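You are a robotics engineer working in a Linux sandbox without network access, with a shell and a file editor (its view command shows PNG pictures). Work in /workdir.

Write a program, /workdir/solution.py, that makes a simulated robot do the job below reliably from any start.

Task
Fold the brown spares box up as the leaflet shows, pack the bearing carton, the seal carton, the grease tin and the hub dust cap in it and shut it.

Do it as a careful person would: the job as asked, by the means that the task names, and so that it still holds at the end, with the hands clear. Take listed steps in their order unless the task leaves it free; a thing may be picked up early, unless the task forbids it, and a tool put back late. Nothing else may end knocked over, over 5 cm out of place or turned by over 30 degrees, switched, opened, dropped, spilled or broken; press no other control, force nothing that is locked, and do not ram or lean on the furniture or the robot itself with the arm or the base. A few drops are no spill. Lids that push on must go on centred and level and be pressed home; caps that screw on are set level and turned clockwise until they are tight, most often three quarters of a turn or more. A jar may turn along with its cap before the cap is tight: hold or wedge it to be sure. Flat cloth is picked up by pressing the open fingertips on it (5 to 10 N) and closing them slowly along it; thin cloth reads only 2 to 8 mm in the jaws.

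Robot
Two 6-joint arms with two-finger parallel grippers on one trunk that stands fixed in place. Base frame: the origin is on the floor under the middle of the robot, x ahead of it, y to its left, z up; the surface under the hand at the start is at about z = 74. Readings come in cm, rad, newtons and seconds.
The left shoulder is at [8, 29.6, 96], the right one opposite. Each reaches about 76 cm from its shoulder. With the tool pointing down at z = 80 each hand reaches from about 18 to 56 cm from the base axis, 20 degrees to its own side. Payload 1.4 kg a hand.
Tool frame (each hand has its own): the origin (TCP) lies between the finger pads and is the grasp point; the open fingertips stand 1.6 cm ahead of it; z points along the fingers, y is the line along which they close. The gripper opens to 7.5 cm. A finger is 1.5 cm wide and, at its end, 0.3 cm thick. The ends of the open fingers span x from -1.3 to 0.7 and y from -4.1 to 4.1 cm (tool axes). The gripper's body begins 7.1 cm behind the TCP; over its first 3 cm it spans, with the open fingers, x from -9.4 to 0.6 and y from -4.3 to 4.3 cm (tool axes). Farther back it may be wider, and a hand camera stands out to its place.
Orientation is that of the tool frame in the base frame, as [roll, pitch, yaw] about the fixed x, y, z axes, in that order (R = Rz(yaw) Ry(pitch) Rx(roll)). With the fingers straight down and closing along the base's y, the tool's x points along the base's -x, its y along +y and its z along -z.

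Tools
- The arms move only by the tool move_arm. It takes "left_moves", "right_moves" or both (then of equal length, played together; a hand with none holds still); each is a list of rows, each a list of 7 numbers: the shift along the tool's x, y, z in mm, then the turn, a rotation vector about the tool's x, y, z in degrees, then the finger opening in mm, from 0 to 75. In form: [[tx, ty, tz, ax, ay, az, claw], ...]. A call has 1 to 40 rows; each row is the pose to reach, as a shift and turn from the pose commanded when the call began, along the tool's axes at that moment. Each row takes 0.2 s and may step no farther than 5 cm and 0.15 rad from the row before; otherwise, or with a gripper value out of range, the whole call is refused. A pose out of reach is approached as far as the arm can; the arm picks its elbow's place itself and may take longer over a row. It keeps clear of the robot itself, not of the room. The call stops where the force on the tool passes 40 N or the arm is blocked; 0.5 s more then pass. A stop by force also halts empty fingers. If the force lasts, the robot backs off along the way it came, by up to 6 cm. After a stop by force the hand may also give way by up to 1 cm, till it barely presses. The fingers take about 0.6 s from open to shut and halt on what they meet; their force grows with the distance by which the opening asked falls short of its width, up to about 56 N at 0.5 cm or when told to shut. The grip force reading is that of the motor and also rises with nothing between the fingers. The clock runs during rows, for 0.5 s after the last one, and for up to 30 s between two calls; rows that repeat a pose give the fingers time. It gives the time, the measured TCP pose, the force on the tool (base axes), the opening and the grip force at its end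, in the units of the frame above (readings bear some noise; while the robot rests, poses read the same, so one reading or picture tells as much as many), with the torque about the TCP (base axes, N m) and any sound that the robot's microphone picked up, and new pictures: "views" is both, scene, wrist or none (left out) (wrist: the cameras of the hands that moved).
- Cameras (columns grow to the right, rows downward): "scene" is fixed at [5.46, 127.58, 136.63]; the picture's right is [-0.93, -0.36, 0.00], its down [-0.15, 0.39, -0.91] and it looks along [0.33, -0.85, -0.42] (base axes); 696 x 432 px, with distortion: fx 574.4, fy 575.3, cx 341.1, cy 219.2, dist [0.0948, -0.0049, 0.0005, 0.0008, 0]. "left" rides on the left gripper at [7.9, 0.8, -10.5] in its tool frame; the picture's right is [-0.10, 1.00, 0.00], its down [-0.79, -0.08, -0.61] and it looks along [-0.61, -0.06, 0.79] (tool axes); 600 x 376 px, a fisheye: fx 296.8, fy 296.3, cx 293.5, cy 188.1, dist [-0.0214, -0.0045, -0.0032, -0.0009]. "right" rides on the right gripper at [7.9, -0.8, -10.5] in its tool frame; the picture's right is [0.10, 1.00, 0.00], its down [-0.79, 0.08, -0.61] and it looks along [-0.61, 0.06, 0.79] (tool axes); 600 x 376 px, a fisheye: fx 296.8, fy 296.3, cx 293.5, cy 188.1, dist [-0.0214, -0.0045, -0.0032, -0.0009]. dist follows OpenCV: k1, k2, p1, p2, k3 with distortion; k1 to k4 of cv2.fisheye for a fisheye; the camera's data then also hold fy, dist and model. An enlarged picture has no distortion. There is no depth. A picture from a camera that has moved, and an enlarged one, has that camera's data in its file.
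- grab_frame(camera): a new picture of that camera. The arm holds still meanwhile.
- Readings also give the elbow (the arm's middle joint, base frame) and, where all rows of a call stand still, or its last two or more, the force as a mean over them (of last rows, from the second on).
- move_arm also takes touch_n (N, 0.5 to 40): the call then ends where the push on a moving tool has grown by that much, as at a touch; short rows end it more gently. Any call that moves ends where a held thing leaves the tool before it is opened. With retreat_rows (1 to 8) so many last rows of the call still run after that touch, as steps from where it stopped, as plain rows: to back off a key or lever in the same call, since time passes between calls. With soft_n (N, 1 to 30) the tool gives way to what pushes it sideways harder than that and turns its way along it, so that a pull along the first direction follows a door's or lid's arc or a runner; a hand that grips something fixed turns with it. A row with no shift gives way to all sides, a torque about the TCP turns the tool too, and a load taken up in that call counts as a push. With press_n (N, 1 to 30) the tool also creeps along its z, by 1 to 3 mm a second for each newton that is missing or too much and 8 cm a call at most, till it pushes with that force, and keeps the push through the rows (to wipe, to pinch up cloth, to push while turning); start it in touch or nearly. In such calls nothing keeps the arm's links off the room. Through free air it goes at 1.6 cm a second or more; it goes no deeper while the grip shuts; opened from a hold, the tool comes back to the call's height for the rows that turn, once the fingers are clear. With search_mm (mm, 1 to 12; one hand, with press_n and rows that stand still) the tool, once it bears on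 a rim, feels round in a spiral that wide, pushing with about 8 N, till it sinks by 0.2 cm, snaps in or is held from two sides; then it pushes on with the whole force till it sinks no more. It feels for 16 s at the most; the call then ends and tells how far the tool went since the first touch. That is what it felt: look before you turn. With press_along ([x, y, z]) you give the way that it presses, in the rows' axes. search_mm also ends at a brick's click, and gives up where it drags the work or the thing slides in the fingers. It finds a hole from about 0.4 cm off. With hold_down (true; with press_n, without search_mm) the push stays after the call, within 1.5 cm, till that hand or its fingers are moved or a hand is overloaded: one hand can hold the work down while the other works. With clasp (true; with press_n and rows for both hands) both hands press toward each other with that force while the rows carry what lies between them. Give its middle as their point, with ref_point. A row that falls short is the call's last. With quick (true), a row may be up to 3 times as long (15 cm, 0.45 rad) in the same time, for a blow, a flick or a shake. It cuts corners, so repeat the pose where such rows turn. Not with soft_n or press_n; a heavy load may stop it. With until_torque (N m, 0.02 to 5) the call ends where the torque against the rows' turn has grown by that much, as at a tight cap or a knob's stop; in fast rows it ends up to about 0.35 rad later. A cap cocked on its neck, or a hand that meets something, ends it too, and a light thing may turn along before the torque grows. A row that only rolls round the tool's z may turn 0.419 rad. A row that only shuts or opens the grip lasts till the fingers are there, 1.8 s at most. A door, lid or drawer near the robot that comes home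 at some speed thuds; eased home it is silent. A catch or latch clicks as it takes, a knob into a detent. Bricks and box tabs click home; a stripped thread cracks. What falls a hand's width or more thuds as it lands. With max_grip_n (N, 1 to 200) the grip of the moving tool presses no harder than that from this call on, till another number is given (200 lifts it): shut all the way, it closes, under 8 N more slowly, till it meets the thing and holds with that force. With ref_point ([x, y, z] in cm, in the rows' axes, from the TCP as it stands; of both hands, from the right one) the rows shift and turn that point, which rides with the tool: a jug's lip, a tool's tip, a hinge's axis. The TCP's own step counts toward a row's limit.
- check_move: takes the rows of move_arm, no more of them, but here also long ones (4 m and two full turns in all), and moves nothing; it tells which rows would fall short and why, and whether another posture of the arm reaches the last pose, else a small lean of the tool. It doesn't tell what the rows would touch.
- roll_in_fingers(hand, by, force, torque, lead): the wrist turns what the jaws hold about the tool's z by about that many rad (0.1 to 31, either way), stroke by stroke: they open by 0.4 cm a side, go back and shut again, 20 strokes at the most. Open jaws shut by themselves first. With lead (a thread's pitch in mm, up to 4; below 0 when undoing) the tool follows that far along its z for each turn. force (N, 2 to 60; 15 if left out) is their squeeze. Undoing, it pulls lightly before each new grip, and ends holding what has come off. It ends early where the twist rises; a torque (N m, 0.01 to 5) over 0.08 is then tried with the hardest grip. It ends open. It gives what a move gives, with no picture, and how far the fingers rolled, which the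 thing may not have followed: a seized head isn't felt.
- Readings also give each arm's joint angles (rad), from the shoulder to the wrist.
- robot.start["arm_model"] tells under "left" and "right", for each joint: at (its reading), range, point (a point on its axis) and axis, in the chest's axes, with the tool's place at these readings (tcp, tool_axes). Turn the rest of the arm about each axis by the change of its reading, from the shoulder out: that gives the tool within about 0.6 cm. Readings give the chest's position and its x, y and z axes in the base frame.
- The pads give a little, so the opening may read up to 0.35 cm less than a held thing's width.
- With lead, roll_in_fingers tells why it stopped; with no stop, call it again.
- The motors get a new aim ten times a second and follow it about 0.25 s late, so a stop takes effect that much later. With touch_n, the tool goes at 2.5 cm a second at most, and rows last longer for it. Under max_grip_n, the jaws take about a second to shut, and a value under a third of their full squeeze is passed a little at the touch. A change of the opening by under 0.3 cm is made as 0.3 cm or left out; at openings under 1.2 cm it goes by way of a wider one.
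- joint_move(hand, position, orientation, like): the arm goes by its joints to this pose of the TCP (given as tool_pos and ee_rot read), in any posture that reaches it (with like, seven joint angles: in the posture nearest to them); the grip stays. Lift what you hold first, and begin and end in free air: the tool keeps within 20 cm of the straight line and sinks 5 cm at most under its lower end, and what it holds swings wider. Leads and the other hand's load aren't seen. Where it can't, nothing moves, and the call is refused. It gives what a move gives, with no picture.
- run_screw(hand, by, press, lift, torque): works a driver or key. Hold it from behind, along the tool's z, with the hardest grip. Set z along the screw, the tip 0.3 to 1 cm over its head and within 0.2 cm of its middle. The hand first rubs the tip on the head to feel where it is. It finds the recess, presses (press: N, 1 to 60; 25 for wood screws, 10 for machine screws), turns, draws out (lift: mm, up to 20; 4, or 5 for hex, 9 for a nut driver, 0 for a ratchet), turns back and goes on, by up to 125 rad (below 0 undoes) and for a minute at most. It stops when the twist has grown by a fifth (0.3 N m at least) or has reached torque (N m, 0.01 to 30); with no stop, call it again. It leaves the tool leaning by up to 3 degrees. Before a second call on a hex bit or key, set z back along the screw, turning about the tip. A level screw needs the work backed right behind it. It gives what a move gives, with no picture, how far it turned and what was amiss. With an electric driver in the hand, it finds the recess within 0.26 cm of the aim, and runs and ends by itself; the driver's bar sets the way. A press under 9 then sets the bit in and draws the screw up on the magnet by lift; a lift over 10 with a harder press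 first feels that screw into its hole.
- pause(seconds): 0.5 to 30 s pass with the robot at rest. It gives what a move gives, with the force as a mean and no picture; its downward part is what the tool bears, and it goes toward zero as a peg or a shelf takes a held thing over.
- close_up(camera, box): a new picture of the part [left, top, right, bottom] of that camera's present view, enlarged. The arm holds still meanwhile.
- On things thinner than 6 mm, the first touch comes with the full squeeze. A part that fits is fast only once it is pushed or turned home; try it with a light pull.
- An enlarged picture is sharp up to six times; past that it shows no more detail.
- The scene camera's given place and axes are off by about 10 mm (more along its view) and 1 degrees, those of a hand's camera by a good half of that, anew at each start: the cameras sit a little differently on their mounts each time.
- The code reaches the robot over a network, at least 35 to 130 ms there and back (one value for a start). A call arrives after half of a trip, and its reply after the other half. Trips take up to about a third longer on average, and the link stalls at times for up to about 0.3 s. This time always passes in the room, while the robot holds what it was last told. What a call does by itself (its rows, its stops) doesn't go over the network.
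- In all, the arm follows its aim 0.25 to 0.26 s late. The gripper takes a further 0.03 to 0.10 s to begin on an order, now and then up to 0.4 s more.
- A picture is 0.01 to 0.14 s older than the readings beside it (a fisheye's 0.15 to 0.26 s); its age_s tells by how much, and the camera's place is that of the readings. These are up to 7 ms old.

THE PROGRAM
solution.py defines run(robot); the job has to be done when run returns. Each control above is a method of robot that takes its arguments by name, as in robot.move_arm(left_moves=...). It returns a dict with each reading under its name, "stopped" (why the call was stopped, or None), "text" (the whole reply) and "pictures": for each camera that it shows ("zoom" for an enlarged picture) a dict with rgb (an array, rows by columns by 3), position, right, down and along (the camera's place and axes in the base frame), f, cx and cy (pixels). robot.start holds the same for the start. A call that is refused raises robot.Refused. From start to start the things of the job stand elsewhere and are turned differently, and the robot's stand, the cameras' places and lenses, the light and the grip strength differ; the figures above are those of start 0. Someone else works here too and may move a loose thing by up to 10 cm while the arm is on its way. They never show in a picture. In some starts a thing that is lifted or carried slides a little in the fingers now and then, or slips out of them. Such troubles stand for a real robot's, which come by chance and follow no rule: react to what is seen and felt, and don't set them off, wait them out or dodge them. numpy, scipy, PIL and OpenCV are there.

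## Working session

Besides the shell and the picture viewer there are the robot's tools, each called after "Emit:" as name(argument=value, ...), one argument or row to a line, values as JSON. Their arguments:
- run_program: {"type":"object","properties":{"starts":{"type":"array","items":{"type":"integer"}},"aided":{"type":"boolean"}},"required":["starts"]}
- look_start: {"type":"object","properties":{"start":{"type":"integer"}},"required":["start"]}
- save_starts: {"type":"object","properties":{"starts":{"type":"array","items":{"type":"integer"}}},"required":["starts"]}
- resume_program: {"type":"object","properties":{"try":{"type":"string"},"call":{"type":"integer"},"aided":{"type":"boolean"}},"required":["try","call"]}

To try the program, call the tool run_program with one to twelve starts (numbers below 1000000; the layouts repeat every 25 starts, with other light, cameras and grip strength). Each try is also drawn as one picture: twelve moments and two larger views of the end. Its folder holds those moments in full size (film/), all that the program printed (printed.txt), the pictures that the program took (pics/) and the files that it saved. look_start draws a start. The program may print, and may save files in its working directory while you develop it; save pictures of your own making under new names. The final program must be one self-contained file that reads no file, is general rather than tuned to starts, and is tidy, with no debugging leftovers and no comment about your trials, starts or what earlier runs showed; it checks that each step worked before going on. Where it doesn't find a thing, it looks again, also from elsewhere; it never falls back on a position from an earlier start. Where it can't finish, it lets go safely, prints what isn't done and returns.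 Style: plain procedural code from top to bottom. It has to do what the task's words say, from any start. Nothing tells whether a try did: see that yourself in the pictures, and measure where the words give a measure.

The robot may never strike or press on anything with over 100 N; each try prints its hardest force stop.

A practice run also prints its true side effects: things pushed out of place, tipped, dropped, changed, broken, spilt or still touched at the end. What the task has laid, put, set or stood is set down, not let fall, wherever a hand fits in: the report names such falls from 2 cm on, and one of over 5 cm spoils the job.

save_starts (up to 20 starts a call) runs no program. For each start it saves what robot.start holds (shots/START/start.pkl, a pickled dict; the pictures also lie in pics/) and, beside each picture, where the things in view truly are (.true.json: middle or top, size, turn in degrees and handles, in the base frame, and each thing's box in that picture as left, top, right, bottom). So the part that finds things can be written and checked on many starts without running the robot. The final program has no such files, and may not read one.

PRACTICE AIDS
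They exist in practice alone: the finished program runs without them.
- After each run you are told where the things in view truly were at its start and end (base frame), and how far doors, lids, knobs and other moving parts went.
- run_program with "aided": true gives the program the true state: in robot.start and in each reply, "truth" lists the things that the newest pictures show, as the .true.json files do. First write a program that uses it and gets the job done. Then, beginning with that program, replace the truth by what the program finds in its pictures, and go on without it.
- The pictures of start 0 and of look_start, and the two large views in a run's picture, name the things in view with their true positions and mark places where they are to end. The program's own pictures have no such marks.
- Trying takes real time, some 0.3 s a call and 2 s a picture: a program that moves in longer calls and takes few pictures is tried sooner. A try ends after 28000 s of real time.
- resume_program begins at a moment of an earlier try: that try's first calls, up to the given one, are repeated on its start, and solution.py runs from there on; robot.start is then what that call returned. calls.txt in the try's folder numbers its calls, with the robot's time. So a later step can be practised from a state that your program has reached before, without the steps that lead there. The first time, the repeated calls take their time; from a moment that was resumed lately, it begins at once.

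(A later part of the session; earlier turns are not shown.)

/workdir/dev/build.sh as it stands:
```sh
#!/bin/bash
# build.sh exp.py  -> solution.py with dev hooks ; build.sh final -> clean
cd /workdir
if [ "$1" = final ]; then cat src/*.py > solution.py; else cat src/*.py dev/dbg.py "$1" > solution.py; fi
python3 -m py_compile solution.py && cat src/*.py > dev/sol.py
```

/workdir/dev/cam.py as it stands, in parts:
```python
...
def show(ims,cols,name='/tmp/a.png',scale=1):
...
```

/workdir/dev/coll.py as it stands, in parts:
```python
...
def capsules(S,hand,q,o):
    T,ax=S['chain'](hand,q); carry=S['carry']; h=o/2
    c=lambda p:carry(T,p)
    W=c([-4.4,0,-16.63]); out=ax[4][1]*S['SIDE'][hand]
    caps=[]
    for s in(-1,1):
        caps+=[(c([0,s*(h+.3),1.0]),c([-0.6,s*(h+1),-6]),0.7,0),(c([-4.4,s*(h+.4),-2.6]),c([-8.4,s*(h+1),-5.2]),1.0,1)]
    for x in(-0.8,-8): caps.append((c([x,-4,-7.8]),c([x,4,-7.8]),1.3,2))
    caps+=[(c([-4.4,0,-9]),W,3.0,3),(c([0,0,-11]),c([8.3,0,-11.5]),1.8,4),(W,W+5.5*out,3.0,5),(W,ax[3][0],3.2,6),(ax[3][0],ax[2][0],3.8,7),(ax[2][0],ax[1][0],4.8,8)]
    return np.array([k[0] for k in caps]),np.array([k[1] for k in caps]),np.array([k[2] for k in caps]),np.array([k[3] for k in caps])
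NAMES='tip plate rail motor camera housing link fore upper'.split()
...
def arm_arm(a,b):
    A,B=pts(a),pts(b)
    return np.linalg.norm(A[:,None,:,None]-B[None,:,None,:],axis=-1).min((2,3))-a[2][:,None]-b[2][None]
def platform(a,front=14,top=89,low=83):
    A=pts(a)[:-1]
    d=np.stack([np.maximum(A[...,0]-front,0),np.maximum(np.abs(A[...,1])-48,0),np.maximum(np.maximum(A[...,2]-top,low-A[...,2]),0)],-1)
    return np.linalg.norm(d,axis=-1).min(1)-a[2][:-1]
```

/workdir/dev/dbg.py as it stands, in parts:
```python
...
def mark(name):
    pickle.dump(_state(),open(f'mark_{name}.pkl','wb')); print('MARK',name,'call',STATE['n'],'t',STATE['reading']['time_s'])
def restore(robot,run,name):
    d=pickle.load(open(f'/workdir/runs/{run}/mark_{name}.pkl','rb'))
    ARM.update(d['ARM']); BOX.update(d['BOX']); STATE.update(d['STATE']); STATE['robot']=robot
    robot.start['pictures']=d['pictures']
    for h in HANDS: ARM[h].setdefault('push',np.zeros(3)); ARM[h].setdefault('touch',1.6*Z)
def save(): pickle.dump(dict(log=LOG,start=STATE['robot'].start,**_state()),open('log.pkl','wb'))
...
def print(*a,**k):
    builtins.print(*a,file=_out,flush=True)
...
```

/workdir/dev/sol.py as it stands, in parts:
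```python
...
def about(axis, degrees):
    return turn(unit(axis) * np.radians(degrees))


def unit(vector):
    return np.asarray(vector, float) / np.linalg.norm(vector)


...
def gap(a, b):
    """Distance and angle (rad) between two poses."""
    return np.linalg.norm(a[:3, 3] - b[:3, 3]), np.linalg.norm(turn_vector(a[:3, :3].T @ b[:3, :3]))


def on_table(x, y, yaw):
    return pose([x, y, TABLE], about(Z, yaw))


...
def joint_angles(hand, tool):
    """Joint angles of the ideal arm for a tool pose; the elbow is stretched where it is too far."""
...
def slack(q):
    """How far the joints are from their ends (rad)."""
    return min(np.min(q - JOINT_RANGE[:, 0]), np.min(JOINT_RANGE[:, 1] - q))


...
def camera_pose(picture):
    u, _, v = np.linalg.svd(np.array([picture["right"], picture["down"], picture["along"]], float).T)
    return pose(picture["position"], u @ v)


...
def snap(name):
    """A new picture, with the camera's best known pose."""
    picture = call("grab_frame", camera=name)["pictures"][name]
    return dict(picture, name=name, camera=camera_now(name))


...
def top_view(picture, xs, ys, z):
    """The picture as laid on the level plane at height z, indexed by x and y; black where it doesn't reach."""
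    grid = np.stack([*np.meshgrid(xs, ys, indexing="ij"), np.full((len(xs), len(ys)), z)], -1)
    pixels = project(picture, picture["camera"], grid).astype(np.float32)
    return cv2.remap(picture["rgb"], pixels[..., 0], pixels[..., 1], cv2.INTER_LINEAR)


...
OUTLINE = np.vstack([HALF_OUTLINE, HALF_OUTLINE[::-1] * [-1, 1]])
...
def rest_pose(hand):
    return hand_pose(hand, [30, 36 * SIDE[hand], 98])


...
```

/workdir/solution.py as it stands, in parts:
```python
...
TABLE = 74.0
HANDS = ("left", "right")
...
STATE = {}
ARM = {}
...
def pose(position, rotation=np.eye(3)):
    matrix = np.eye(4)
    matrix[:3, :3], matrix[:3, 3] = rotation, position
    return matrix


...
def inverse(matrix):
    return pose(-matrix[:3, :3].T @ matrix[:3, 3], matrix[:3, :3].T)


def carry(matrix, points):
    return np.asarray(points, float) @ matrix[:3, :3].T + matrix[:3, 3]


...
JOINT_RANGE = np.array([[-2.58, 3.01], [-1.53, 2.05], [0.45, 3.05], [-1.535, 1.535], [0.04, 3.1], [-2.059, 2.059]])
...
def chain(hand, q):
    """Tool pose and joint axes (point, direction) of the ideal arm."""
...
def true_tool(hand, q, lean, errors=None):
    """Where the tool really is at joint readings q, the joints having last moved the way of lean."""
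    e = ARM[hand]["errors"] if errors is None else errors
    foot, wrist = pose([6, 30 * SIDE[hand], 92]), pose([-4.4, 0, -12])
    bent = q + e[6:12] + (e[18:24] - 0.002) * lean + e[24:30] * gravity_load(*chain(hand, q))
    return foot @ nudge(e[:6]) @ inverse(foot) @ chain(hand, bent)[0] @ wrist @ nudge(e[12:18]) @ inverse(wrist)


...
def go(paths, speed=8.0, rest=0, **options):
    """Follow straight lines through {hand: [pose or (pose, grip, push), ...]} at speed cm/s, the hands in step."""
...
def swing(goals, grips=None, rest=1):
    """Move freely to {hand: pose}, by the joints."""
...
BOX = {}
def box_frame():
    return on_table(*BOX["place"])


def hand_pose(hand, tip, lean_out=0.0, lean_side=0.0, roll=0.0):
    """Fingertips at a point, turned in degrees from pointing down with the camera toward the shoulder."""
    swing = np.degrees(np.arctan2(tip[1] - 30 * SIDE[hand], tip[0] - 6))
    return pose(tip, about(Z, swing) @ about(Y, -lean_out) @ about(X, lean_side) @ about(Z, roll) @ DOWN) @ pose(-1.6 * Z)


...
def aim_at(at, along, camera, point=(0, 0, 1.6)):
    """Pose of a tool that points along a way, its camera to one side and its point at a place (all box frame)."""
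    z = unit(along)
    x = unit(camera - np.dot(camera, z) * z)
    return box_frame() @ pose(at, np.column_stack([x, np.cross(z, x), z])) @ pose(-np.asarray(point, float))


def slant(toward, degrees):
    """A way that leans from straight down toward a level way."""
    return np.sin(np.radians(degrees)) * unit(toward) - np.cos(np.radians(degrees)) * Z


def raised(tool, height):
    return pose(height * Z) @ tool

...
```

Emit:
resume_program(
  try="012_start8",
  call=45,
  aided=true,
)

```text
start 8: the program ran to its end; ended at 153 s after 420 calls; force stops 0; side effects: none; picture: runs/025_start8/film.png
truly, at the start (base frame, cm): brown spares box middle [44.7, 5.0, 74.1], turned 176.0 degrees; bearing carton middle [57.9, 33.8, 75.0], turned -130.0 degrees; brown spares box inside top [44.7, 4.8, 74.3], turned 176.0 degrees; seal carton middle [35.3, 32.0, 74.9], turned -110.0 degrees; grease tin middle [41.4, -41.4, 75.1], turned 3.0 degrees; hub dust cap middle [50.4, -45.9, 75.1], turned -155.0 degrees; brown spares box right back ear middle [32.5, -5.9, 74.1], turned to 0.0 degrees (shut 90.0, open 0.0); brown spares box right lid wing middle [32.7, -17.7, 74.1], turned to 0.0 degrees (shut 90.0, open 0.0); brown spares box back wall middle [43.8, -6.8, 74.1], turned to -0.0 degrees (shut 90.0, open 0.0); brown spares box lid middle [43.0, -18.1, 74.1], turned to 0.0 degrees (shut 90.0, open 0.0); brown spares box right side middle [33.4, 5.8, 74.1], turned to 0.0 degrees (shut 90.0, open 0.0); brown spares box lid flap middle [42.2, -28.9, 74.1], turned to 0.0 degrees (shut 90.0, open 0.0); brown spares box left lid wing middle [53.2, -19.2, 74.1], turned to 0.0 degrees (shut 90.0, open 0.0); brown spares box left back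 ear middle [55.1, -7.6, 74.1], turned to 0.0 degrees (shut 90.0, open 0.0); brown spares box right front ear middle [34.3, 17.5, 74.1], turned to -0.0 degrees (shut 90.0, open 0.0); brown spares box left side middle [56.0, 4.1, 74.1], turned to 0.0 degrees (shut 90.0, open 0.0)
truly, at the end (base frame, cm): brown spares box middle [44.7, 5.0, 74.1], turned 176.0 degrees; bearing carton middle [57.9, 33.8, 75.0], turned -130.0 degrees; brown spares box inside top [44.7, 4.8, 74.3], turned 176.0 degrees; seal carton middle [35.3, 32.0, 74.9], turned -110.0 degrees; grease tin middle [41.4, -41.4, 75.1], turned 3.0 degrees; hub dust cap middle [50.4, -45.9, 75.1], turned -155.0 degrees; brown spares box lid flap middle [42.2, -28.9, 74.1], turned to 0.0 degrees (shut 90.0, open 0.0); brown spares box right lid wing middle [32.7, -17.7, 74.1], turned to 0.0 degrees (shut 90.0, open 0.0); brown spares box right front ear middle [34.3, 17.5, 74.1], turned to -0.0 degrees (shut 90.0, open 0.0); brown spares box inner wall middle [46.0, 22.7, 74.1], turned to -0.0 degrees (shut 90.0, open 0.0); brown spares box lid middle [43.0, -18.1, 74.1], turned to 0.0 degrees (shut 90.0, open 0.0); brown spares box wall top middle [45.8, 19.7, 74.1], turned to -0.0 degrees (shut 90.0, open 0.0); brown spares box front wall middle [45.6, 16.7, 74.1], turned to -0.0 degrees (shut 90.0, open 0.0); brown spares box left lid wing middle [53.2, -19.2, 74.1], turned to 0.0 degrees (shut 90.0, open 0.0); brown spares box right back ear middle [32.5, -5.9, 74.1], turned to 0.0 degrees (shut 90.0, open 0.0); brown spares box right side middle [33.4, 5.8, 74.1], turned to 0.0 degrees (shut 90.0, open 0.0)
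truly, parts that move: brown spares box right back ear turns from 90 (shut) to 0 (open) degrees: 0 at the start, 0 to 0 on the way, 0 at the end; brown spares box right lid wing turns from 90 (shut) to 0 (open) degrees: 0 at the start, 0 to 0 on the way, 0 at the end; brown spares box back wall turns from 90 (shut) to 0 (open) degrees: -0 at the start, -0 to -0 on the way, -0 at the end; brown spares box lid turns from 90 (shut) to 0 (open) degrees: 0 at the start, 0 to 0 on the way, 0 at the end; brown spares box right side turns from 90 (shut) to 0 (open) degrees: 0 at the start, 0 to 0 on the way, 0 at the end; brown spares box lid flap turns from 90 (shut) to 0 (open) degrees: 0 at the start, 0 to 0 on the way, 0 at the end; brown spares box left lid wing turns from 90 (shut) to 0 (open) degrees: 0 at the start, 0 to 0 on the way, 0 at the end; brown spares box left back ear turns from 90 (shut) to 0 (open) degrees: 0 at the start, 0 to 0 on the way, 0 at the end
```

```bash
cd /workdir; d=$(ls -dt runs/* | head -1); echo $d; cut -c1-420 $d/out.txt | head -20
```

```text
runs/025_start8
right hand would fall short: row 34, 35, 36, 37, 38, 39, 40 (row 34: the arm would meet the robot's body; short by 0.9 cm and 0.052 rad; no clear posture reaches the last pose from here; it does with the tool turned by [-0.506, 0.14, 0.052] rad about the base axes)
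left hand would fall short: row 21, 22, 23, 24, 25, 26, 27, 28, 29, 30, 31, 32, 33, 34, 35, 36, 37, 38, 39, 40 (row 21: the arm would meet the other arm; short by 0.7 cm and 0.017 rad; another posture of the arm reaches the last pose)
every row is in reach
left hand would fall short: row 28, 29, 30, 31, 32, 33, 34, 35, 36, 37, 38, 39, 40 (row 28: the arm would meet the robot's body; short by 0.7 cm and 0.035 rad; no clear posture reaches the last pose from here)
```

```bash
cd /workdir/dev; cat > t2.py <<'E'
import sol,coll,pickle,re,numpy as np,collections
S=vars(sol); D=pickle.load(open('../runs/025_start8/data.pkl','rb'))
body=[];other=[];free=[]
for qs,text in D:
    m=re.findall(r'(left|right) hand would fall short: row [^(]*\(row (\d+): ([^;]*);',text)
    if not m: free.append((qs,39)); continue
    h,r,why=min(m,key=lambda x:int(x[1])); r=int(r)-1
    (body if 'body' in why else other if 'other' in why else []).append((qs,h,r))
    if 'body' not in why and 'other' not in why: print(why)
print(len(body),len(other),len(free))
cap=lambda qs,h,r:coll.capsules(S,h,(qs[h][r]+qs[h][max(r-1,0)])/2,7.5)
by=collections.defaultdict(list)
for qs,h,r in other:
    if r<6: continue
    a,b=cap(qs,'left',r),cap(qs,'right',r); d=coll.arm_arm(a,b); i,j=np.unravel_index(d.argmin(),d.shape)
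    by[tuple(sorted((coll.NAMES[a[3][i]],coll.NAMES[b[3][j]])))].append(d.min())
for k,v in sorted(by.items(),key=lambda kv:-len(kv[1])): print(k,len(v),np.round(np.percentile(v,[0,25,50,75,100]),1))
by=collections.defaultdict(list)
for qs,h,r in body:
    a=cap(qs,h,r); d=coll.platform(a); by[coll.NAMES[a[3][d.argmin()]]].append(d.min())
for k,v in by.items(): print('body',k,len(v),np.round(np.percentile(v,[0,25,50,75,100]),1))
print('free',[(round(coll.arm_arm(cap(q,'left',r),cap(q,'right',r)).min(),1),round(min(coll.platform(cap(q,h,r)).min() for h in q),1)) for q,r in free][:30])
E
python3 t2.py | sed 's/np.float64//g'
```

```text
131 143 146
('housing', 'housing') 35 [0.6 1.7 2.1 2.8 3.6]
('housing', 'rail') 14 [1.  1.4 1.6 2.3 3.2]
('plate', 'rail') 14 [-1.8 -0.9 -0.1  1.5  2.8]
('housing', 'plate') 13 [0.1 1.2 1.5 1.7 2.3]
('rail', 'rail') 9 [-2.3 -1.2 -1.  -0.8  0.5]
('plate', 'plate') 8 [-1.6 -1.2 -0.1  1.1  1.9]
('fore', 'housing') 8 [0.4 2.  2.1 2.6 3.3]
('housing', 'link') 7 [1.2 1.7 2.1 2.5 3.4]
('motor', 'plate') 4 [-3.7 -3.2 -1.9 -0.6  0.3]
('rail', 'tip') 3 [-1.3 -0.9 -0.6 -0.4 -0.2]
('camera', 'camera') 3 [-2.6 -2.2 -1.7 -1.1 -0.4]
('plate', 'tip') 3 [-0.8 -0.6 -0.4  0.3  1.1]
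('camera', 'housing') 3 [-0.1  0.4  0.9  1.3  1.7]
('camera', 'rail') 3 [-2.3 -2.  -1.7 -1.6 -1.5]
('camera', 'plate') 3 [-1.4 -1.2 -1.  -0.1  0.9]
('camera', 'tip') 2 [-0.7 -0.5 -0.4 -0.2 -0.1]
('camera', 'motor') 2 [-3.2 -2.8 -2.5 -2.2 -1.8]
('link', 'plate') 2 [0.5 0.7 0.9 1.1 1.3]
('motor', 'rail') 2 [-3.2 -2.7 -2.3 -1.8 -1.3]
('housing', 'tip') 2 [1.3 1.5 1.7 1.9 2.1]
('fore', 'fore') 2 [-1.  -0.8 -0.7 -0.6 -0.5]
('motor', 'tip') 1 [-1.6 -1.6 -1.6 -1.6 -1.6]
body rail 24 [-1.3  1.6  2.2  2.8  3.1]
body camera 70 [-1.8 -1.7 -0.4  1.5  7.4]
body link 9 [-1.7 -1.2 -0.2  1.1  2.3]
body motor 3 [-0.1  0.6  1.3  1.5  1.6]
body plate 17 [-1.  -1.  -0.2  1.9  3.1]
body tip 8 [-0.3  0.7  1.7  3.4  6.4]
free [((-3.9), (18.2)), ((-1.2), (6.9)), ((11.3), (-1.8)), ((-0.9), (18.7)), ((-1.0), (21.7)), ((-0.9), (15.3)), ((-3.7), (15.0)), ((-2.7), (16.5)), ((-3.2), (17.0)), ((-2.7), (14.5)), ((-1.8), (11.1)), ((-1.4), (15.9)), ((-3.3), (16.3)), ((-3.8), (12.8)), ((-3.2), (7.8)), ((-1.0), (6.8)), ((-3.9), (12.4)), ((-3.3), (3.9)), ((32.0), (-1.8)), ((-2.1), (19.1)), ((-2.9), (19.7)), ((-3.7), (21.8)), ((-1.8), (20.7)), ((-3.1), (9.8)), ((-1.1), (11.8)), ((28.8), (-0.9)), ((-5.5), (10.6)), ((-2.4), (16.0)), ((-0.9), (14.9)), ((-1.4), (16.0))]
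```

```bash
cd /workdir; sed -i 's/(W,W+5.5\*out,3.0,5)/(W,W+6*out,4.0,5)/; s/front=14,top=89/front=15.5,top=89.5/' dev/coll.py
cat >> dev/dbg.py <<'E'
import os,sys
sys.path.insert(0,'/workdir/dev')
import coll
DRY=os.environ.get('DRY')
def audit(tracks):
    n=max(map(len,tracks.values())); worst={}
    def note(k,v):
        if v<worst.get(k[0],(1e9,))[0]: worst[k[0]]=(round(float(v),2),k[1])
    for i in range(0,n):
        c={}
        for h in HANDS:
            q,g=(tracks[h][min(i,len(tracks[h])-1)][:2] if h in tracks else (ARM[h]['q'],ARM[h]['grip']))
            c[h]=a=coll.capsules(globals(),h,q,g/10)
            if h in tracks:
                m=np.minimum(q-JOINT_RANGE[:,0],JOINT_RANGE[:,1]-q); note(('slack',f'{h[0]} J{m.argmin()+1} row{i}/{n}'),m.min())
                d=coll.platform(a); note(('body',f'{h[0]} {coll.NAMES[a[3][d.argmin()]]} row{i}/{n}'),d.min())
                w=true_tool(h,q,0)@inverse(chain(h,q)[0]); d=np.minimum(carry(w,a[0])[:,2],carry(w,a[1])[:,2])-a[2]-TABLE; d[a[3]==0]=99
                note(('table',f'{h[0]} {coll.NAMES[a[3][d.argmin()]]} row{i}/{n}'),d.min())
        d=coll.arm_arm(c['left'],c['right']); a,b=np.unravel_index(d.argmin(),d.shape)
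        note(('arms',f"{coll.NAMES[c['left'][3][a]]}-{coll.NAMES[c['right'][3][b]]} row{i}/{n}"),d.min())
    bad={k:v for k,v in worst.items() if v[0]<dict(slack=0.08,body=3,table=0.5,arms=3)[k]}
    if bad:
        f=sys._getframe(1); where=[]
        while f:
            if f.f_code.co_name not in('play','go','swing','<module>','audit') and 'solution' in f.f_code.co_filename: where.append(f'{f.f_code.co_name}:{f.f_lineno}')
            f=f.f_back
        print('  ! '+' '.join(where[:2]),bad)
_play2=play
def play(tracks,**o):
    if DRY: audit(tracks)
    return _play2(tracks,**o)
if DRY:
    print=builtins.print
    def call(name,**a):
        R=dict(STATE['reading'],stopped=None,text='')
        for h in HANDS:
            T=chain(h,ARM[h]['q'])[0]
            R.update({h+'_tool_pos':T[:3,3],h+'_ee_rot':Rotation.from_matrix(T[:3,:3]).as_euler('xyz'),h+'_opening':ARM[h]['grip']/10})
        R['time_s']=R['time_s']+0.6+0.2*len(a.get('left_moves') or a.get('right_moves') or [])
        STATE['reading']=R; return R
    tell=peek=mark=save=sight_blank=lambda *a,**k:None
E
cat > dev/dry <<'E'
#!/bin/bash
# dev/dry exp.py : build and dry-run
cd /workdir; dev/build.sh $1 && cd /tmp && DRY=1 python3 -c "
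import runpy,types
g=runpy.run_path('/workdir/solution.py'); g['run'](types.SimpleNamespace(start={})); print('dry end t',round(g['run'].__globals__['STATE']['reading']['time_s']))" 2>&1 | uniq | grep -v 'end of its reach' | cut -c1-230 | tail -${2:-25}
E
chmod +x dev/dry
cat > dev/e2.py <<'E'
def run(robot):
    restore(robot,'022_start8','a')
    BOX['place']+=[0.5,0.25,1]
    try:
        def H(z): return aim_at([-5,-12,z],slant(Y,15),X)
        def R(a,r=4.2):
            a=np.radians(a)
            return aim_at([8.65+r*np.cos(a)+.45*np.sin(a),6,max(0.5,.15+r*np.sin(a)-.45*np.cos(a))],slant(-X,36),-Y)
        ARM['left']['touch']=1.6*Z
        C=lambda z,d: pose(d*np.array([1,-.3,0]))@hand_pose('left',carry(box_frame(),[0,7,z]),20)
        swing({'left':C(5,0)},dict(left=0)); go({'left':[C(.3,0),(C(.3,0),0,-6*Z),(C(.3,0),0,-6*Z+3*X),C(.3,9),(C(.3,9),0,0*Z),C(8,9)]},speed=6)
        if DRY: BOX['place']+=[8,-2.4,0]
        else: t=[x for x in tell('moved')['truth'] if x['name']=='brown spares box'][0]; BOX['place']=np.array([t['centre'][0]+.8,t['centre'][1]-.1,t['yaw']])
        swing({'left':H(6),'right':raised(R(10,8),6)},dict(left=0,right=0))
        go({'left':[H(0.3),(H(0.3),0,-22*Z)],'right':[R(3,7)]},speed=5)
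        go({'right':[R(10)]},speed=4); tell('under')
        for a in (50,70,90,115,140,165):
            go({'right':[R(b) for b in np.arange(10,a+1,5)]},speed=6); tell(f'at {a}')
            go({'right':[R(b) for b in np.arange(a,9,-5)]},speed=8); tell(f'   after')
        mark('a')
    finally: save()
E
dev/dry dev/e2.py
```

```text
dry end t 289
```

Emit:
resume_program(
  try="022_start8",
  call=120,
  aided=true,
)

```text
start 8: the program ran to its end; ended at 293 s after 31 calls; force stops 0; side effects: kit box front is still touched; picture: runs/026_start8/film.png
truly, at the start (base frame, cm): brown spares box middle [44.7, 5.0, 74.1], turned 176.0 degrees; bearing carton middle [57.9, 33.8, 75.0], turned -130.0 degrees; brown spares box inside top [44.7, 4.8, 74.3], turned 176.0 degrees; seal carton middle [35.3, 32.0, 74.9], turned -110.0 degrees; grease tin middle [41.4, -41.4, 75.1], turned 3.0 degrees; hub dust cap middle [50.4, -45.9, 75.1], turned -155.0 degrees; brown spares box right back ear middle [32.5, -5.9, 74.1], turned to 0.0 degrees (shut 90.0, open 0.0); brown spares box right lid wing middle [32.7, -17.7, 74.1], turned to 0.0 degrees (shut 90.0, open 0.0); brown spares box back wall middle [43.8, -6.8, 74.1], turned to -0.0 degrees (shut 90.0, open 0.0); brown spares box lid middle [43.0, -18.1, 74.1], turned to 0.0 degrees (shut 90.0, open 0.0); brown spares box right side middle [33.4, 5.8, 74.1], turned to 0.0 degrees (shut 90.0, open 0.0); brown spares box lid flap middle [42.2, -28.9, 74.1], turned to 0.0 degrees (shut 90.0, open 0.0); brown spares box left lid wing middle [53.2, -19.2, 74.1], turned to 0.0 degrees (shut 90.0, open 0.0); brown spares box left back ear middle [55.1, -7.6, 74.1], turned to 0.0 degrees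 (shut 90.0, open 0.0); brown spares box right front ear middle [34.3, 17.5, 74.1], turned to -0.0 degrees (shut 90.0, open 0.0); brown spares box left side middle [56.0, 4.1, 74.1], turned to 0.0 degrees (shut 90.0, open 0.0)
truly, at the end (base frame, cm): brown spares box middle [44.6, 4.3, 74.2], turned -152.0 degrees; bearing carton middle [57.9, 33.8, 75.0], turned -130.0 degrees; brown spares box inside top [44.7, 4.1, 74.4], turned -152.0 degrees; seal carton middle [35.3, 32.0, 74.9], turned -110.0 degrees; grease tin middle [41.4, -41.4, 75.1], turned 3.0 degrees; hub dust cap middle [50.4, -45.9, 75.1], turned -155.0 degrees; brown spares box front wall middle [39.0, 14.7, 74.1], turned to 0.3 degrees (shut 90.0, open 0.0); brown spares box wall top middle [37.6, 17.3, 74.1], turned to 0.9 degrees (shut 90.0, open 0.0); brown spares box right side middle [35.2, -0.7, 76.0], turned to 41.2 degrees (shut 90.0, open 0.0); brown spares box left front ear middle [49.0, 20.0, 74.2], turned to 1.3 degrees (shut 90.0, open 0.0); brown spares box inner wall middle [36.2, 19.9, 74.2], turned to -0.0 degrees (shut 90.0, open 0.0); brown spares box right back ear middle [40.8, -11.1, 76.0], turned to 0.1 degrees (shut 90.0, open 0.0); brown spares box left side middle [54.5, 9.7, 74.2], turned to 0.3 degrees (shut 90.0, open 0.0); brown spares box right front ear middle [29.7, 9.6, 75.9], turned to 0.7 degrees (shut 90.0, open 0.0); brown spares box back wall middle [50.2, -6.1, 74.2], turned to -0.5 degrees (shut 90.0, open 0.0); brown spares box right lid wing middle [46.6, -21.3, 74.2], turned to 0.3 degrees (shut 90.0, open 0.0)
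truly, parts that move: brown spares box right back ear turns from 90 (shut) to 0 (open) degrees: 0 at the start, 0 to 0.1 on the way, 0.1 at the end; brown spares box right lid wing turns from 90 (shut) to 0 (open) degrees: 0 at the start, 0 to 0.4 on the way, 0.3 at the end; brown spares box back wall turns from 90 (shut) to 0 (open) degrees: -0 at the start, -1.3 to -0 on the way, -0.5 at the end; brown spares box lid turns from 90 (shut) to 0 (open) degrees: 0 at the start, 0 to 0 on the way, -0 at the end; brown spares box right side turns from 90 (shut) to 0 (open) degrees: 0 at the start, 0 to 75.7 on the way, 41.2 at the end; brown spares box lid flap turns from 90 (shut) to 0 (open) degrees: 0 at the start, 0 to 0 on the way, 0 at the end; brown spares box left lid wing turns from 90 (shut) to 0 (open) degrees: 0 at the start, 0 to 0.2 on the way, 0.2 at the end; brown spares box left back ear turns from 90 (shut) to 0 (open) degrees: 0 at the start, 0 to 0.2 on the way, 0.2 at the end
```

```bash
cd /workdir; dev/o | sed 's/l tip.*r tip/r tip/'
```

```text
/workdir/runs/026_start8
[123] moved: box [43.5, 4.3, 74.1] yaw -155.0 tilt 0 R=26 | l tip [-7.42, 12.76, 7.12] rot [-0.6, -0.3, 0.3] push [1.1, -1.3, 5.8] Fz -2.9 o 0.0 g 16.4
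[127] under: box [43.5, 4.3, 74.2] yaw -155.0 tilt 0 top=0 R=26 | r tip [12.78, 5.98, 0.56] rot [0.1, 0.3, 0.0] push [-1.0, -1.0, -2.7] Fz 4.2 o 0.0 g 38.3
[129] at 50: box [43.5, 4.3, 74.3] yaw -155.0 tilt 1 F=1 top=0 R=38 LFe=1 B=-1 | r tip [12.58, 5.92, 2.38] rot [0.1, -2.0, 0.2] push [5.5, 2.7, 9.9] Fz -6.4
[131]    after: box [43.5, 4.3, 74.2] yaw -155.0 tilt 0 top=1 R=34 LFe=1 B=-0 | r tip [13.37, 5.97, 0.15] rot [0.2, -1.0, 0.2] push [-3.6, -1.2, -4.3] Fz 4.
[133] at 70: box [43.5, 4.3, 74.3] yaw -155.0 tilt 1 F=1 top=1 R=43 LFe=1 B=-1 | r tip [12.29, 5.82, 2.69] rot [-0.1, -3.5, 1.1] push [3.2, 2.5, 7.7] Fz -5.
[135]    after: box [43.5, 4.3, 74.2] yaw -155.0 tilt 0 top=1 R=34 LFe=1 | r tip [13.39, 6.03, 0.07] rot [0.1, -1.2, 0.2] push [-4.0, -1.3, -4.9] Fz 4.6 o 0
[137] at 90: box [43.6, 4.3, 74.1] yaw -155.0 tilt 0 top=1 R=51 LFe=1 | r tip [11.58, 5.99, 2.8] rot [0.4, -4.8, 0.9] push [-2.4, -0.4, -0.8] Fz 4.2 o 0.0 g 
[139]    after: box [43.6, 4.3, 74.2] yaw -155.0 tilt 0 top=1 R=34 LFe=1 B=-0 | r tip [13.4, 6.09, 0.13] rot [0.1, -0.9, -0.0] push [-4.4, -1.7, -6.1] Fz 4.2
[141] at 115: box [43.8, 4.3, 74.1] yaw -154.0 tilt 0 top=1 R=66 LFe=1 | r tip [9.79, 5.94, 2.5] rot [0.4, -5.1, 0.9] push [-2.0, -0.1, 0.4] Fz 4.4 o 0.0 g 
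[143]    after: box [43.9, 4.3, 74.2] yaw -154.0 tilt 0 top=1 R=35 LFe=1 B=-0 | r tip [13.37, 6.05, 0.18] rot [0.2, -1.1, 0.1] push [-4.3, -1.5, -5.2] Fz 3.
[145] at 140: box [44.2, 4.3, 74.2] yaw -153.0 tilt 0 R=74 top=1 LFe=1 | r tip [8.41, 5.83, 1.42] rot [0.2, -5.7, 1.8] push [-4.9, -0.7, -2.1] Fz 4.4 o 0.0 
[147]    after: box [44.2, 4.3, 74.2] yaw -153.0 tilt 0 top=1 R=38 LFe=1 RFe=0 B=-0 | r tip [13.32, 6.1, 0.09] rot [-0.0, -1.0, 0.1] push [-4.4, -1.5, -5.9] F
[149] at 165: box [44.5, 4.3, 74.1] yaw -152.0 tilt 0 R=76 top=1 LFe=1 RFe=0 | r tip [7.74, 5.77, 0.45] rot [0.1, -5.9, 1.9] push [-8.2, -2.2, -7.1] Fz 12.4 
[151]    after: box [44.6, 4.3, 74.2] yaw -152.0 tilt 0 top=1 R=41 LFe=1 RFe=1 B=-0 | r tip [13.35, 6.13, 0.11] rot [0.1, -0.9, -0.2] push [-4.2, -1.6, -5.7]
MARK a call 151 t 292.5
```

```bash
cd /workdir
cat > dev/e2.py <<'E'
def run(robot):
    restore(robot,'026_start8','a')
    BOX['place']=np.array([45.4,4.2,-152])
    try:
        def G(a,r=1.3):
            w=about(Y,-a)@X
            return aim_at(np.array([8.65,0,.15])+r*w,-w,-Y)
        go({'left':[(ARM['left']['aim'],0,0*Z),raised(ARM['left']['aim'],10)],'right':[raised(ARM['right']['aim'],0),raised(ARM['right']['aim'],12)]})
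        swing({'right':rest_pose('right')})
        swing({'left':raised(G(42,8),4)},dict(left=30))
        go({'left':[G(42,7),G(42)]},speed=5,rest=1); tell('around')
        go({'left':[(G(42),0)]},speed=10,rest=3,max_grip_n=20); tell('grip')
        for a in (90,110,130,148):
            go({'left':[(G(b),0,-4*Z) for b in np.linspace(ARM['left'].get('a',42),a,6)[1:]]},speed=6); tell(f'at {a}')
            s=0.66*(a-15)
            go({'left':[(G(b),0,-4*Z) for b in np.linspace(a,s+10,6)[1:]]+[(G(s+10),40,0*Z)]},speed=6,rest=2); tell(f'  free {s+10}')
            go({'left':[(G(s+10),0)]},speed=10,rest=3); ARM['left']['a']=s+10
        go({'left':[(G(s+10),40,0*Z),G(s+10,8)]},speed=6,rest=2); call('pause',seconds=30); tell('later')
        mark('a')
    finally: save()
E
dev/dry dev/e2.py
```

```text
  ! run:678 {'slack': (-0.23, 'l J4 row14/15')}
  ! run:680 {'slack': (-0.21, 'l J3 row0/14')}
  ! run:678 {'slack': (-0.46, 'l J4 row14/15')}
  ! run:680 {'slack': (-0.41, 'l J4 row0/19')}
dry end t 346
```

```bash
cd /workdir/dev; cat > t3.py <<'E'
from sol import *
import sol,coll
S=vars(sol)
def ok(rho,beta,psi,cam,a):
    # crease point straight ahead of the left arm; inward direction n at beta from radial-out
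    p=np.array([6+rho,30,74.15]); n=about(Z,beta)@X; c=np.cross(Z,n)
    w=-np.cos(np.radians(a))*n+np.sin(np.radians(a))*Z
    z=-w*np.cos(np.radians(psi))+c*np.sin(np.radians(psi)); y=np.cross(c,w)*cam; x=np.cross(y,z)
    T=pose(p+1.3*w,np.column_stack([x,y,z]))@pose(-1.6*Z)
    q=joint_angles('left',T)
    if slack(q)<0.1 or gap(chain('left',q)[0],T)[0]>.1: return False
    k=coll.capsules(S,'left',q,0.5); d=np.minimum(k[0][:,2],k[1][:,2])-k[2]-74; d[k[3]==0]=9
    return d.min()>0.3
A=np.arange(30,156,5)
print('rho  '+''.join(f'{b:>9}' for b in range(0,181,15)))
for rho in (25,30,35,40,45,50,55,60):
    s=f'{rho}   '
    for beta in range(0,181,15):
        best=(0,'-')
        for psi in range(-40,41,10):
            for cam in(1,-1):
                f=np.array([ok(rho,beta,psi,cam,a) for a in A])
                idx=np.nonzero(f)[0]
                if len(idx) and len(idx)==idx[-1]-idx[0]+1 and len(idx)>best[0]: best=(len(idx),f'{A[idx[0]]}-{A[idx[-1]]}')
        s+=f'{best[1]:>9}'
    print(s)
E
time python3 t3.py
```

```text
rho          0       15       30       45       60       75       90      105      120      135      150      165      180
25      40-135   35-130   30-135   30-145   30-150   30-150   30-150   30-150   30-150   35-150   45-150   50-145   45-140
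30      40-125   35-125   35-130   30-140   30-150   30-150   30-150   30-150   30-150   40-150   50-145   55-145   55-140
35      35-120   40-125   30-120   30-135   30-150   30-150   30-150   30-150   30-150   45-150   60-150   55-140   60-145
40      30-110   35-115   40-125   40-140   30-145   30-150   30-150   30-150   35-150   40-140   55-140   65-145   70-150
45      30-100   35-110   35-120   35-135   35-145   30-150   30-150   30-150   35-145   45-145   60-145   70-145   80-150
50       30-95   35-100   35-110   35-120   35-140   30-150   30-150   30-150   40-145   60-145   70-145   80-145   85-150
55       30-85    35-90    35-95   35-105   35-125   35-145   30-150   35-145   55-145   75-145   85-145   90-145   95-150
60       30-70    30-75    35-85    35-95   35-105   35-130   35-145   50-145   75-145   85-145   95-145  105-150  110-150
real	0m15.188s
user	0m14.799s
sys	0m0.105s
```

```bash
cd /workdir/dev; cat > t4.py <<'E'
from sol import *
import pickle,json
ims=[]
xs,ys=np.arange(95,5,-0.36),np.arange(60,-60,-0.36)
for s in range(0,25,2):
    st=pickle.load(open(f'../shots/{s}/start.pkl','rb'))
    p=st['pictures']['scene']; p=dict(p,camera=camera_pose(p))
    im=np.ascontiguousarray(top_view(p,xs,ys,74))
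    for x in (20,40,60,70,80): im[np.argmin(abs(xs-x)),::4]=(255,255,0) if x!=60 else (255,0,0)
    for y in (-40,-20,0,20,40): im[::4,np.argmin(abs(ys-y))]=(255,255,0)
    cv2.putText(im,str(s),(3,14),0,0.5,(255,255,255),2); ims.append(im)
from cam import show
show(ims[:12],4)
E
python3 t4.py
```

```text
(no output)
```

View /tmp/a.png

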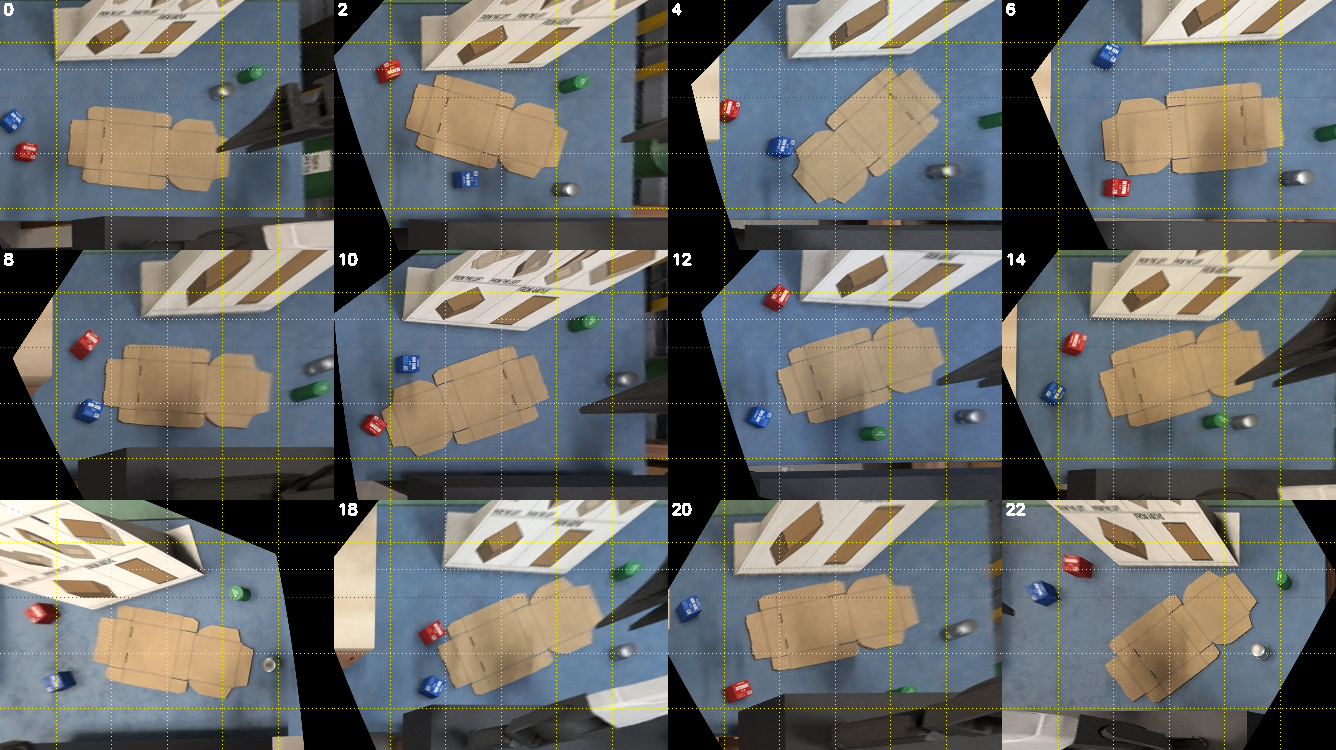

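```bash
cd /workdir
cat > dev/vk.py <<'E'
"""vectorised feasibility (dev only)"""
import numpy as np
from sol import JOINT_RANGE
def margin(s,P,R,o=1.0):
    """P (...,3) tcp, R (...,3,3); returns score (>0 ok): min of scaled joint slack, platform, table"""
    c=lambda p:P+R@np.array(p,float)
    W=c([-4.4,0,-16.63]); w=W-[6,30*s,96]; sw=np.arctan2(w[...,1],w[...,0]); cs,sn=np.cos(sw),np.sin(sw)
    b=lambda v:np.stack([cs*v[...,0]+sn*v[...,1],-sn*v[...,0]+cs*v[...,1],v[...,2]],-1)
    w,x,z=b(w),b(R[...,0]),b(R[...,2]); link=z*[1,0,1]; link/=np.linalg.norm(link,axis=-1,keepdims=True)
    r=w-7.4*link-[2,0,0]; U,F=26.4,np.hypot(24.5,6)
    cb=(r[...,0]**2+r[...,2]**2-U*U-F*F)/(2*U*F); bend=np.arccos(np.clip(cb,-1,1))
    q2=np.arctan2(r[...,0],r[...,2])-np.arctan2(F*np.sin(bend),U+F*np.cos(bend)); q3=bend+np.arctan2(6,24.5)
    q4=np.arctan2(link[...,0],link[...,2])%(2*np.pi)-q2-q3
    x0=np.stack([link[...,2],0*q2,-link[...,0]],-1)
    q=np.stack([-s*sw,q2,q3,q4,np.pi/2+s*np.arcsin(np.clip(z[...,1],-1,1)),-s*np.arctan2((x*np.cross(z,x0)).sum(-1),(x*x0).sum(-1))],-1)
    sl=np.minimum(q-JOINT_RANGE[:,0],JOINT_RANGE[:,1]-q).min(-1)
    lw=np.stack([cs*link[...,0],sn*link[...,0],link[...,2]],-1)
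    pts=[(W,3.5),(W-7.4*lw,3.5),(c([8.3,0,-11.5]),1.8),(c([-4.4,0,-10]),3)]+[(c([a,d,-7.8]),1.3) for a in(-.8,-8) for d in(-4,4)]
    pl=np.min([np.hypot(np.maximum(p[...,0]-15.5,0),np.maximum(p[...,2]-89.5,0))-k for p,k in pts],0)
    tb=np.min([p[...,2]-74-k for p,k in pts],0)
    return np.minimum(np.minimum((sl-0.05)*25,pl-2),(tb-0.3)*5)
E
cat > dev/t5.py <<'E'
from sol import *
from vk import margin
import itertools,pickle
# name: crease point, inward n, half range along crease
OPS=dict(R=((8.65,0),(-1,0),5),L=((-8.65,0),(1,0),5),inn=((0,-14.8),(0,1),2),Rw=((8.17,25),(-1,0),2),Lw=((-8.17,25),(1,0),2),flap=((0,31.75),(0,-1),4))
xs,ys,yaws=np.arange(24,54,2.),np.arange(-20,36,3.),np.arange(130,231,10.)
G=np.array([g for g in itertools.product(xs,ys,yaws) if (lambda o:o[:,0].min()>13 and o[:,0].max()<63 and abs(o[:,1]).max()<48)(carry(on_table(*g),np.c_[OUTLINE,0*OUTLINE[:,0]]))])
print(len(G))
F=np.array([on_table(*g) for g in G]); res={}
for name,(p,n,hr) in OPS.items():
    p=np.r_[p,.15]; n=np.r_[n,0.]; best=np.full(len(G),-99.); arg=[None]*len(G)
    for s,sg,psi,d in itertools.product((1,-1),(1,-1),(-30,-15,0,15,30),(-hr,0,hr)):
        c=sg*np.cross(Z,n); T=[]
        for a,r,ps in [(40,3.5,psi),(60,3.5,psi),(90,3.5,psi),(120,3.5,psi),(135,3.5,psi),(150,3.5,psi),(86,0,psi),(130,0,psi)]:
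            w=-np.cos(np.radians(a))*n+np.sin(np.radians(a))*Z
            z=-w*np.cos(np.radians(ps))+c*np.sin(np.radians(ps)); x=unit(-c+(c@z)*z)
            at=p+d*c+r*w+(0 if r else -2*n+2.5*Z*np.sin(np.radians(a-86)))
            T.append(pose(at,np.column_stack([x,np.cross(z,x),z]))@pose(-1.6*Z))
        A=F[:,None]@np.array(T)[None]
        m=margin(s,A[...,:3,3],A[...,:3,:3]).min(1)
        for i in np.nonzero(m>best)[0]: arg[i]=(s,sg,psi,d)
        best=np.maximum(best,m)
    res[name]=(best,arg); i=best.argmax(); print(name,(best>1).sum(),G[i],round(best[i],1),arg[i])
for combo in [('R','L'),('R','L','inn'),('Rw','Lw'),('Rw','Lw','flap'),('R','inn'),('L','inn'),('Rw','flap'),('Lw','flap'),('R','Rw'),('L','Lw'),('R','Rw','inn'),('R','Rw','flap'),('L','Lw','flap'),('L','Lw','inn')]:
    m=np.min([res[k][0] for k in combo],0); print(combo,[(G[i].tolist(),round(float(m[i]),1)) for i in np.argsort(-m)[:3]],[res[k][1][m.argmax()] for k in combo])
pickle.dump((G,res),open('/tmp/res.pkl','wb'))
E
cd dev; time python3 t5.py
```

```text
587
R 11 [ 42. -14. 140.] 1.6 (-1, 1, 30, 5)
L 23 [ 42.  19. 140.] 5.2 (-1, -1, 30, -5)
inn 364 [ 36.   1. 160.] 7.4 (1, 1, 15, 2)
Rw 12 [ 34.  16. 220.] 5.5 (1, -1, 30, 0)
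Lw 0 [ 42.  22. 150.] -0.3 (-1, -1, 15, 2)
flap 391 [ 32.  -2. 190.] 7.4 (-1, -1, 15, 4)
('R', 'L') [([42.0, -5.0, 140.0], 1.6), ([42.0, -2.0, 140.0], 1.6), ([42.0, 7.0, 140.0], 1.6)] [(-1, 1, 30, 5), (-1, -1, 30, -5)]
('R', 'L', 'inn') [([42.0, 1.0, 140.0], 1.6), ([42.0, 4.0, 140.0], 1.6), ([42.0, -8.0, 140.0], 1.6)] [(-1, 1, 30, 5), (-1, -1, 30, -5), (1, 1, 30, -2)]
('Rw', 'Lw') [([44.0, 7.0, 150.0], -5.3), ([44.0, 4.0, 150.0], -5.3), ([42.0, 22.0, 140.0], -5.5)] [(-1, 1, -15, 0), (-1, -1, 30, 2)]
('Rw', 'Lw', 'flap') [([44.0, 7.0, 150.0], -5.3), ([44.0, 4.0, 150.0], -5.3), ([42.0, -2.0, 150.0], -5.5)] [(-1, 1, -15, 0), (-1, -1, 30, 2), (-1, -1, 15, 4)]
('R', 'inn') [([42.0, -5.0, 140.0], 1.6), ([42.0, -2.0, 140.0], 1.6), ([42.0, -8.0, 140.0], 1.6)] [(-1, 1, 30, 5), (1, 1, 30, -2)]
('L', 'inn') [([42.0, 4.0, 140.0], 3.9), ([42.0, 1.0, 140.0], 3.6), ([42.0, 7.0, 140.0], 3.5)] [(-1, -1, 30, -5), (1, 1, 30, -2)]
('Rw', 'flap') [([34.0, 16.0, 220.0], 5.5), ([34.0, 25.0, 220.0], 5.5), ([34.0, 22.0, 220.0], 5.5)] [(1, -1, 30, 0), (-1, -1, 30, -4)]
('Lw', 'flap') [([44.0, 25.0, 150.0], -3.7), ([44.0, 22.0, 150.0], -3.7), ([44.0, 7.0, 150.0], -3.7)] [(-1, -1, 15, -2), (1, -1, 30, 4)]
('R', 'Rw') [([34.0, 19.0, 220.0], -3.8), ([34.0, 10.0, 220.0], -3.8), ([34.0, 16.0, 220.0], -3.8)] [(1, -1, 0, 5), (1, -1, 30, -2)]
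('L', 'Lw') [([42.0, 7.0, 140.0], -2.2), ([42.0, 4.0, 140.0], -2.2), ([42.0, 1.0, 140.0], -2.2)] [(-1, -1, 30, -5), (-1, -1, 0, 2)]
('R', 'Rw', 'inn') [([34.0, 22.0, 220.0], -3.8), ([34.0, 16.0, 220.0], -3.8), ([34.0, 19.0, 220.0], -3.8)] [(1, -1, 0, 5), (1, -1, 30, -2), (1, 1, -15, -2)]
('R', 'Rw', 'flap') [([34.0, 16.0, 220.0], -3.8), ([34.0, 13.0, 220.0], -3.8), ([34.0, 22.0, 220.0], -3.8)] [(1, -1, 0, 5), (1, -1, 30, -2), (-1, -1, 30, -4)]
('L', 'Lw', 'flap') [([42.0, -5.0, 140.0], -3.8), ([42.0, -8.0, 140.0], -3.8), ([42.0, 1.0, 140.0], -3.8)] [(-1, -1, 30, -5), (-1, -1, 0, 0), (-1, -1, -15, 0)]
('L', 'Lw', 'inn') [([42.0, 7.0, 140.0], -2.2), ([42.0, 4.0, 140.0], -2.2), ([42.0, 1.0, 140.0], -2.2)] [(-1, -1, 30, -5), (-1, -1, 0, 2), (1, 1, 30, -2)]
real	0m1.850s
user	0m1.722s
sys	0m0.232s
```

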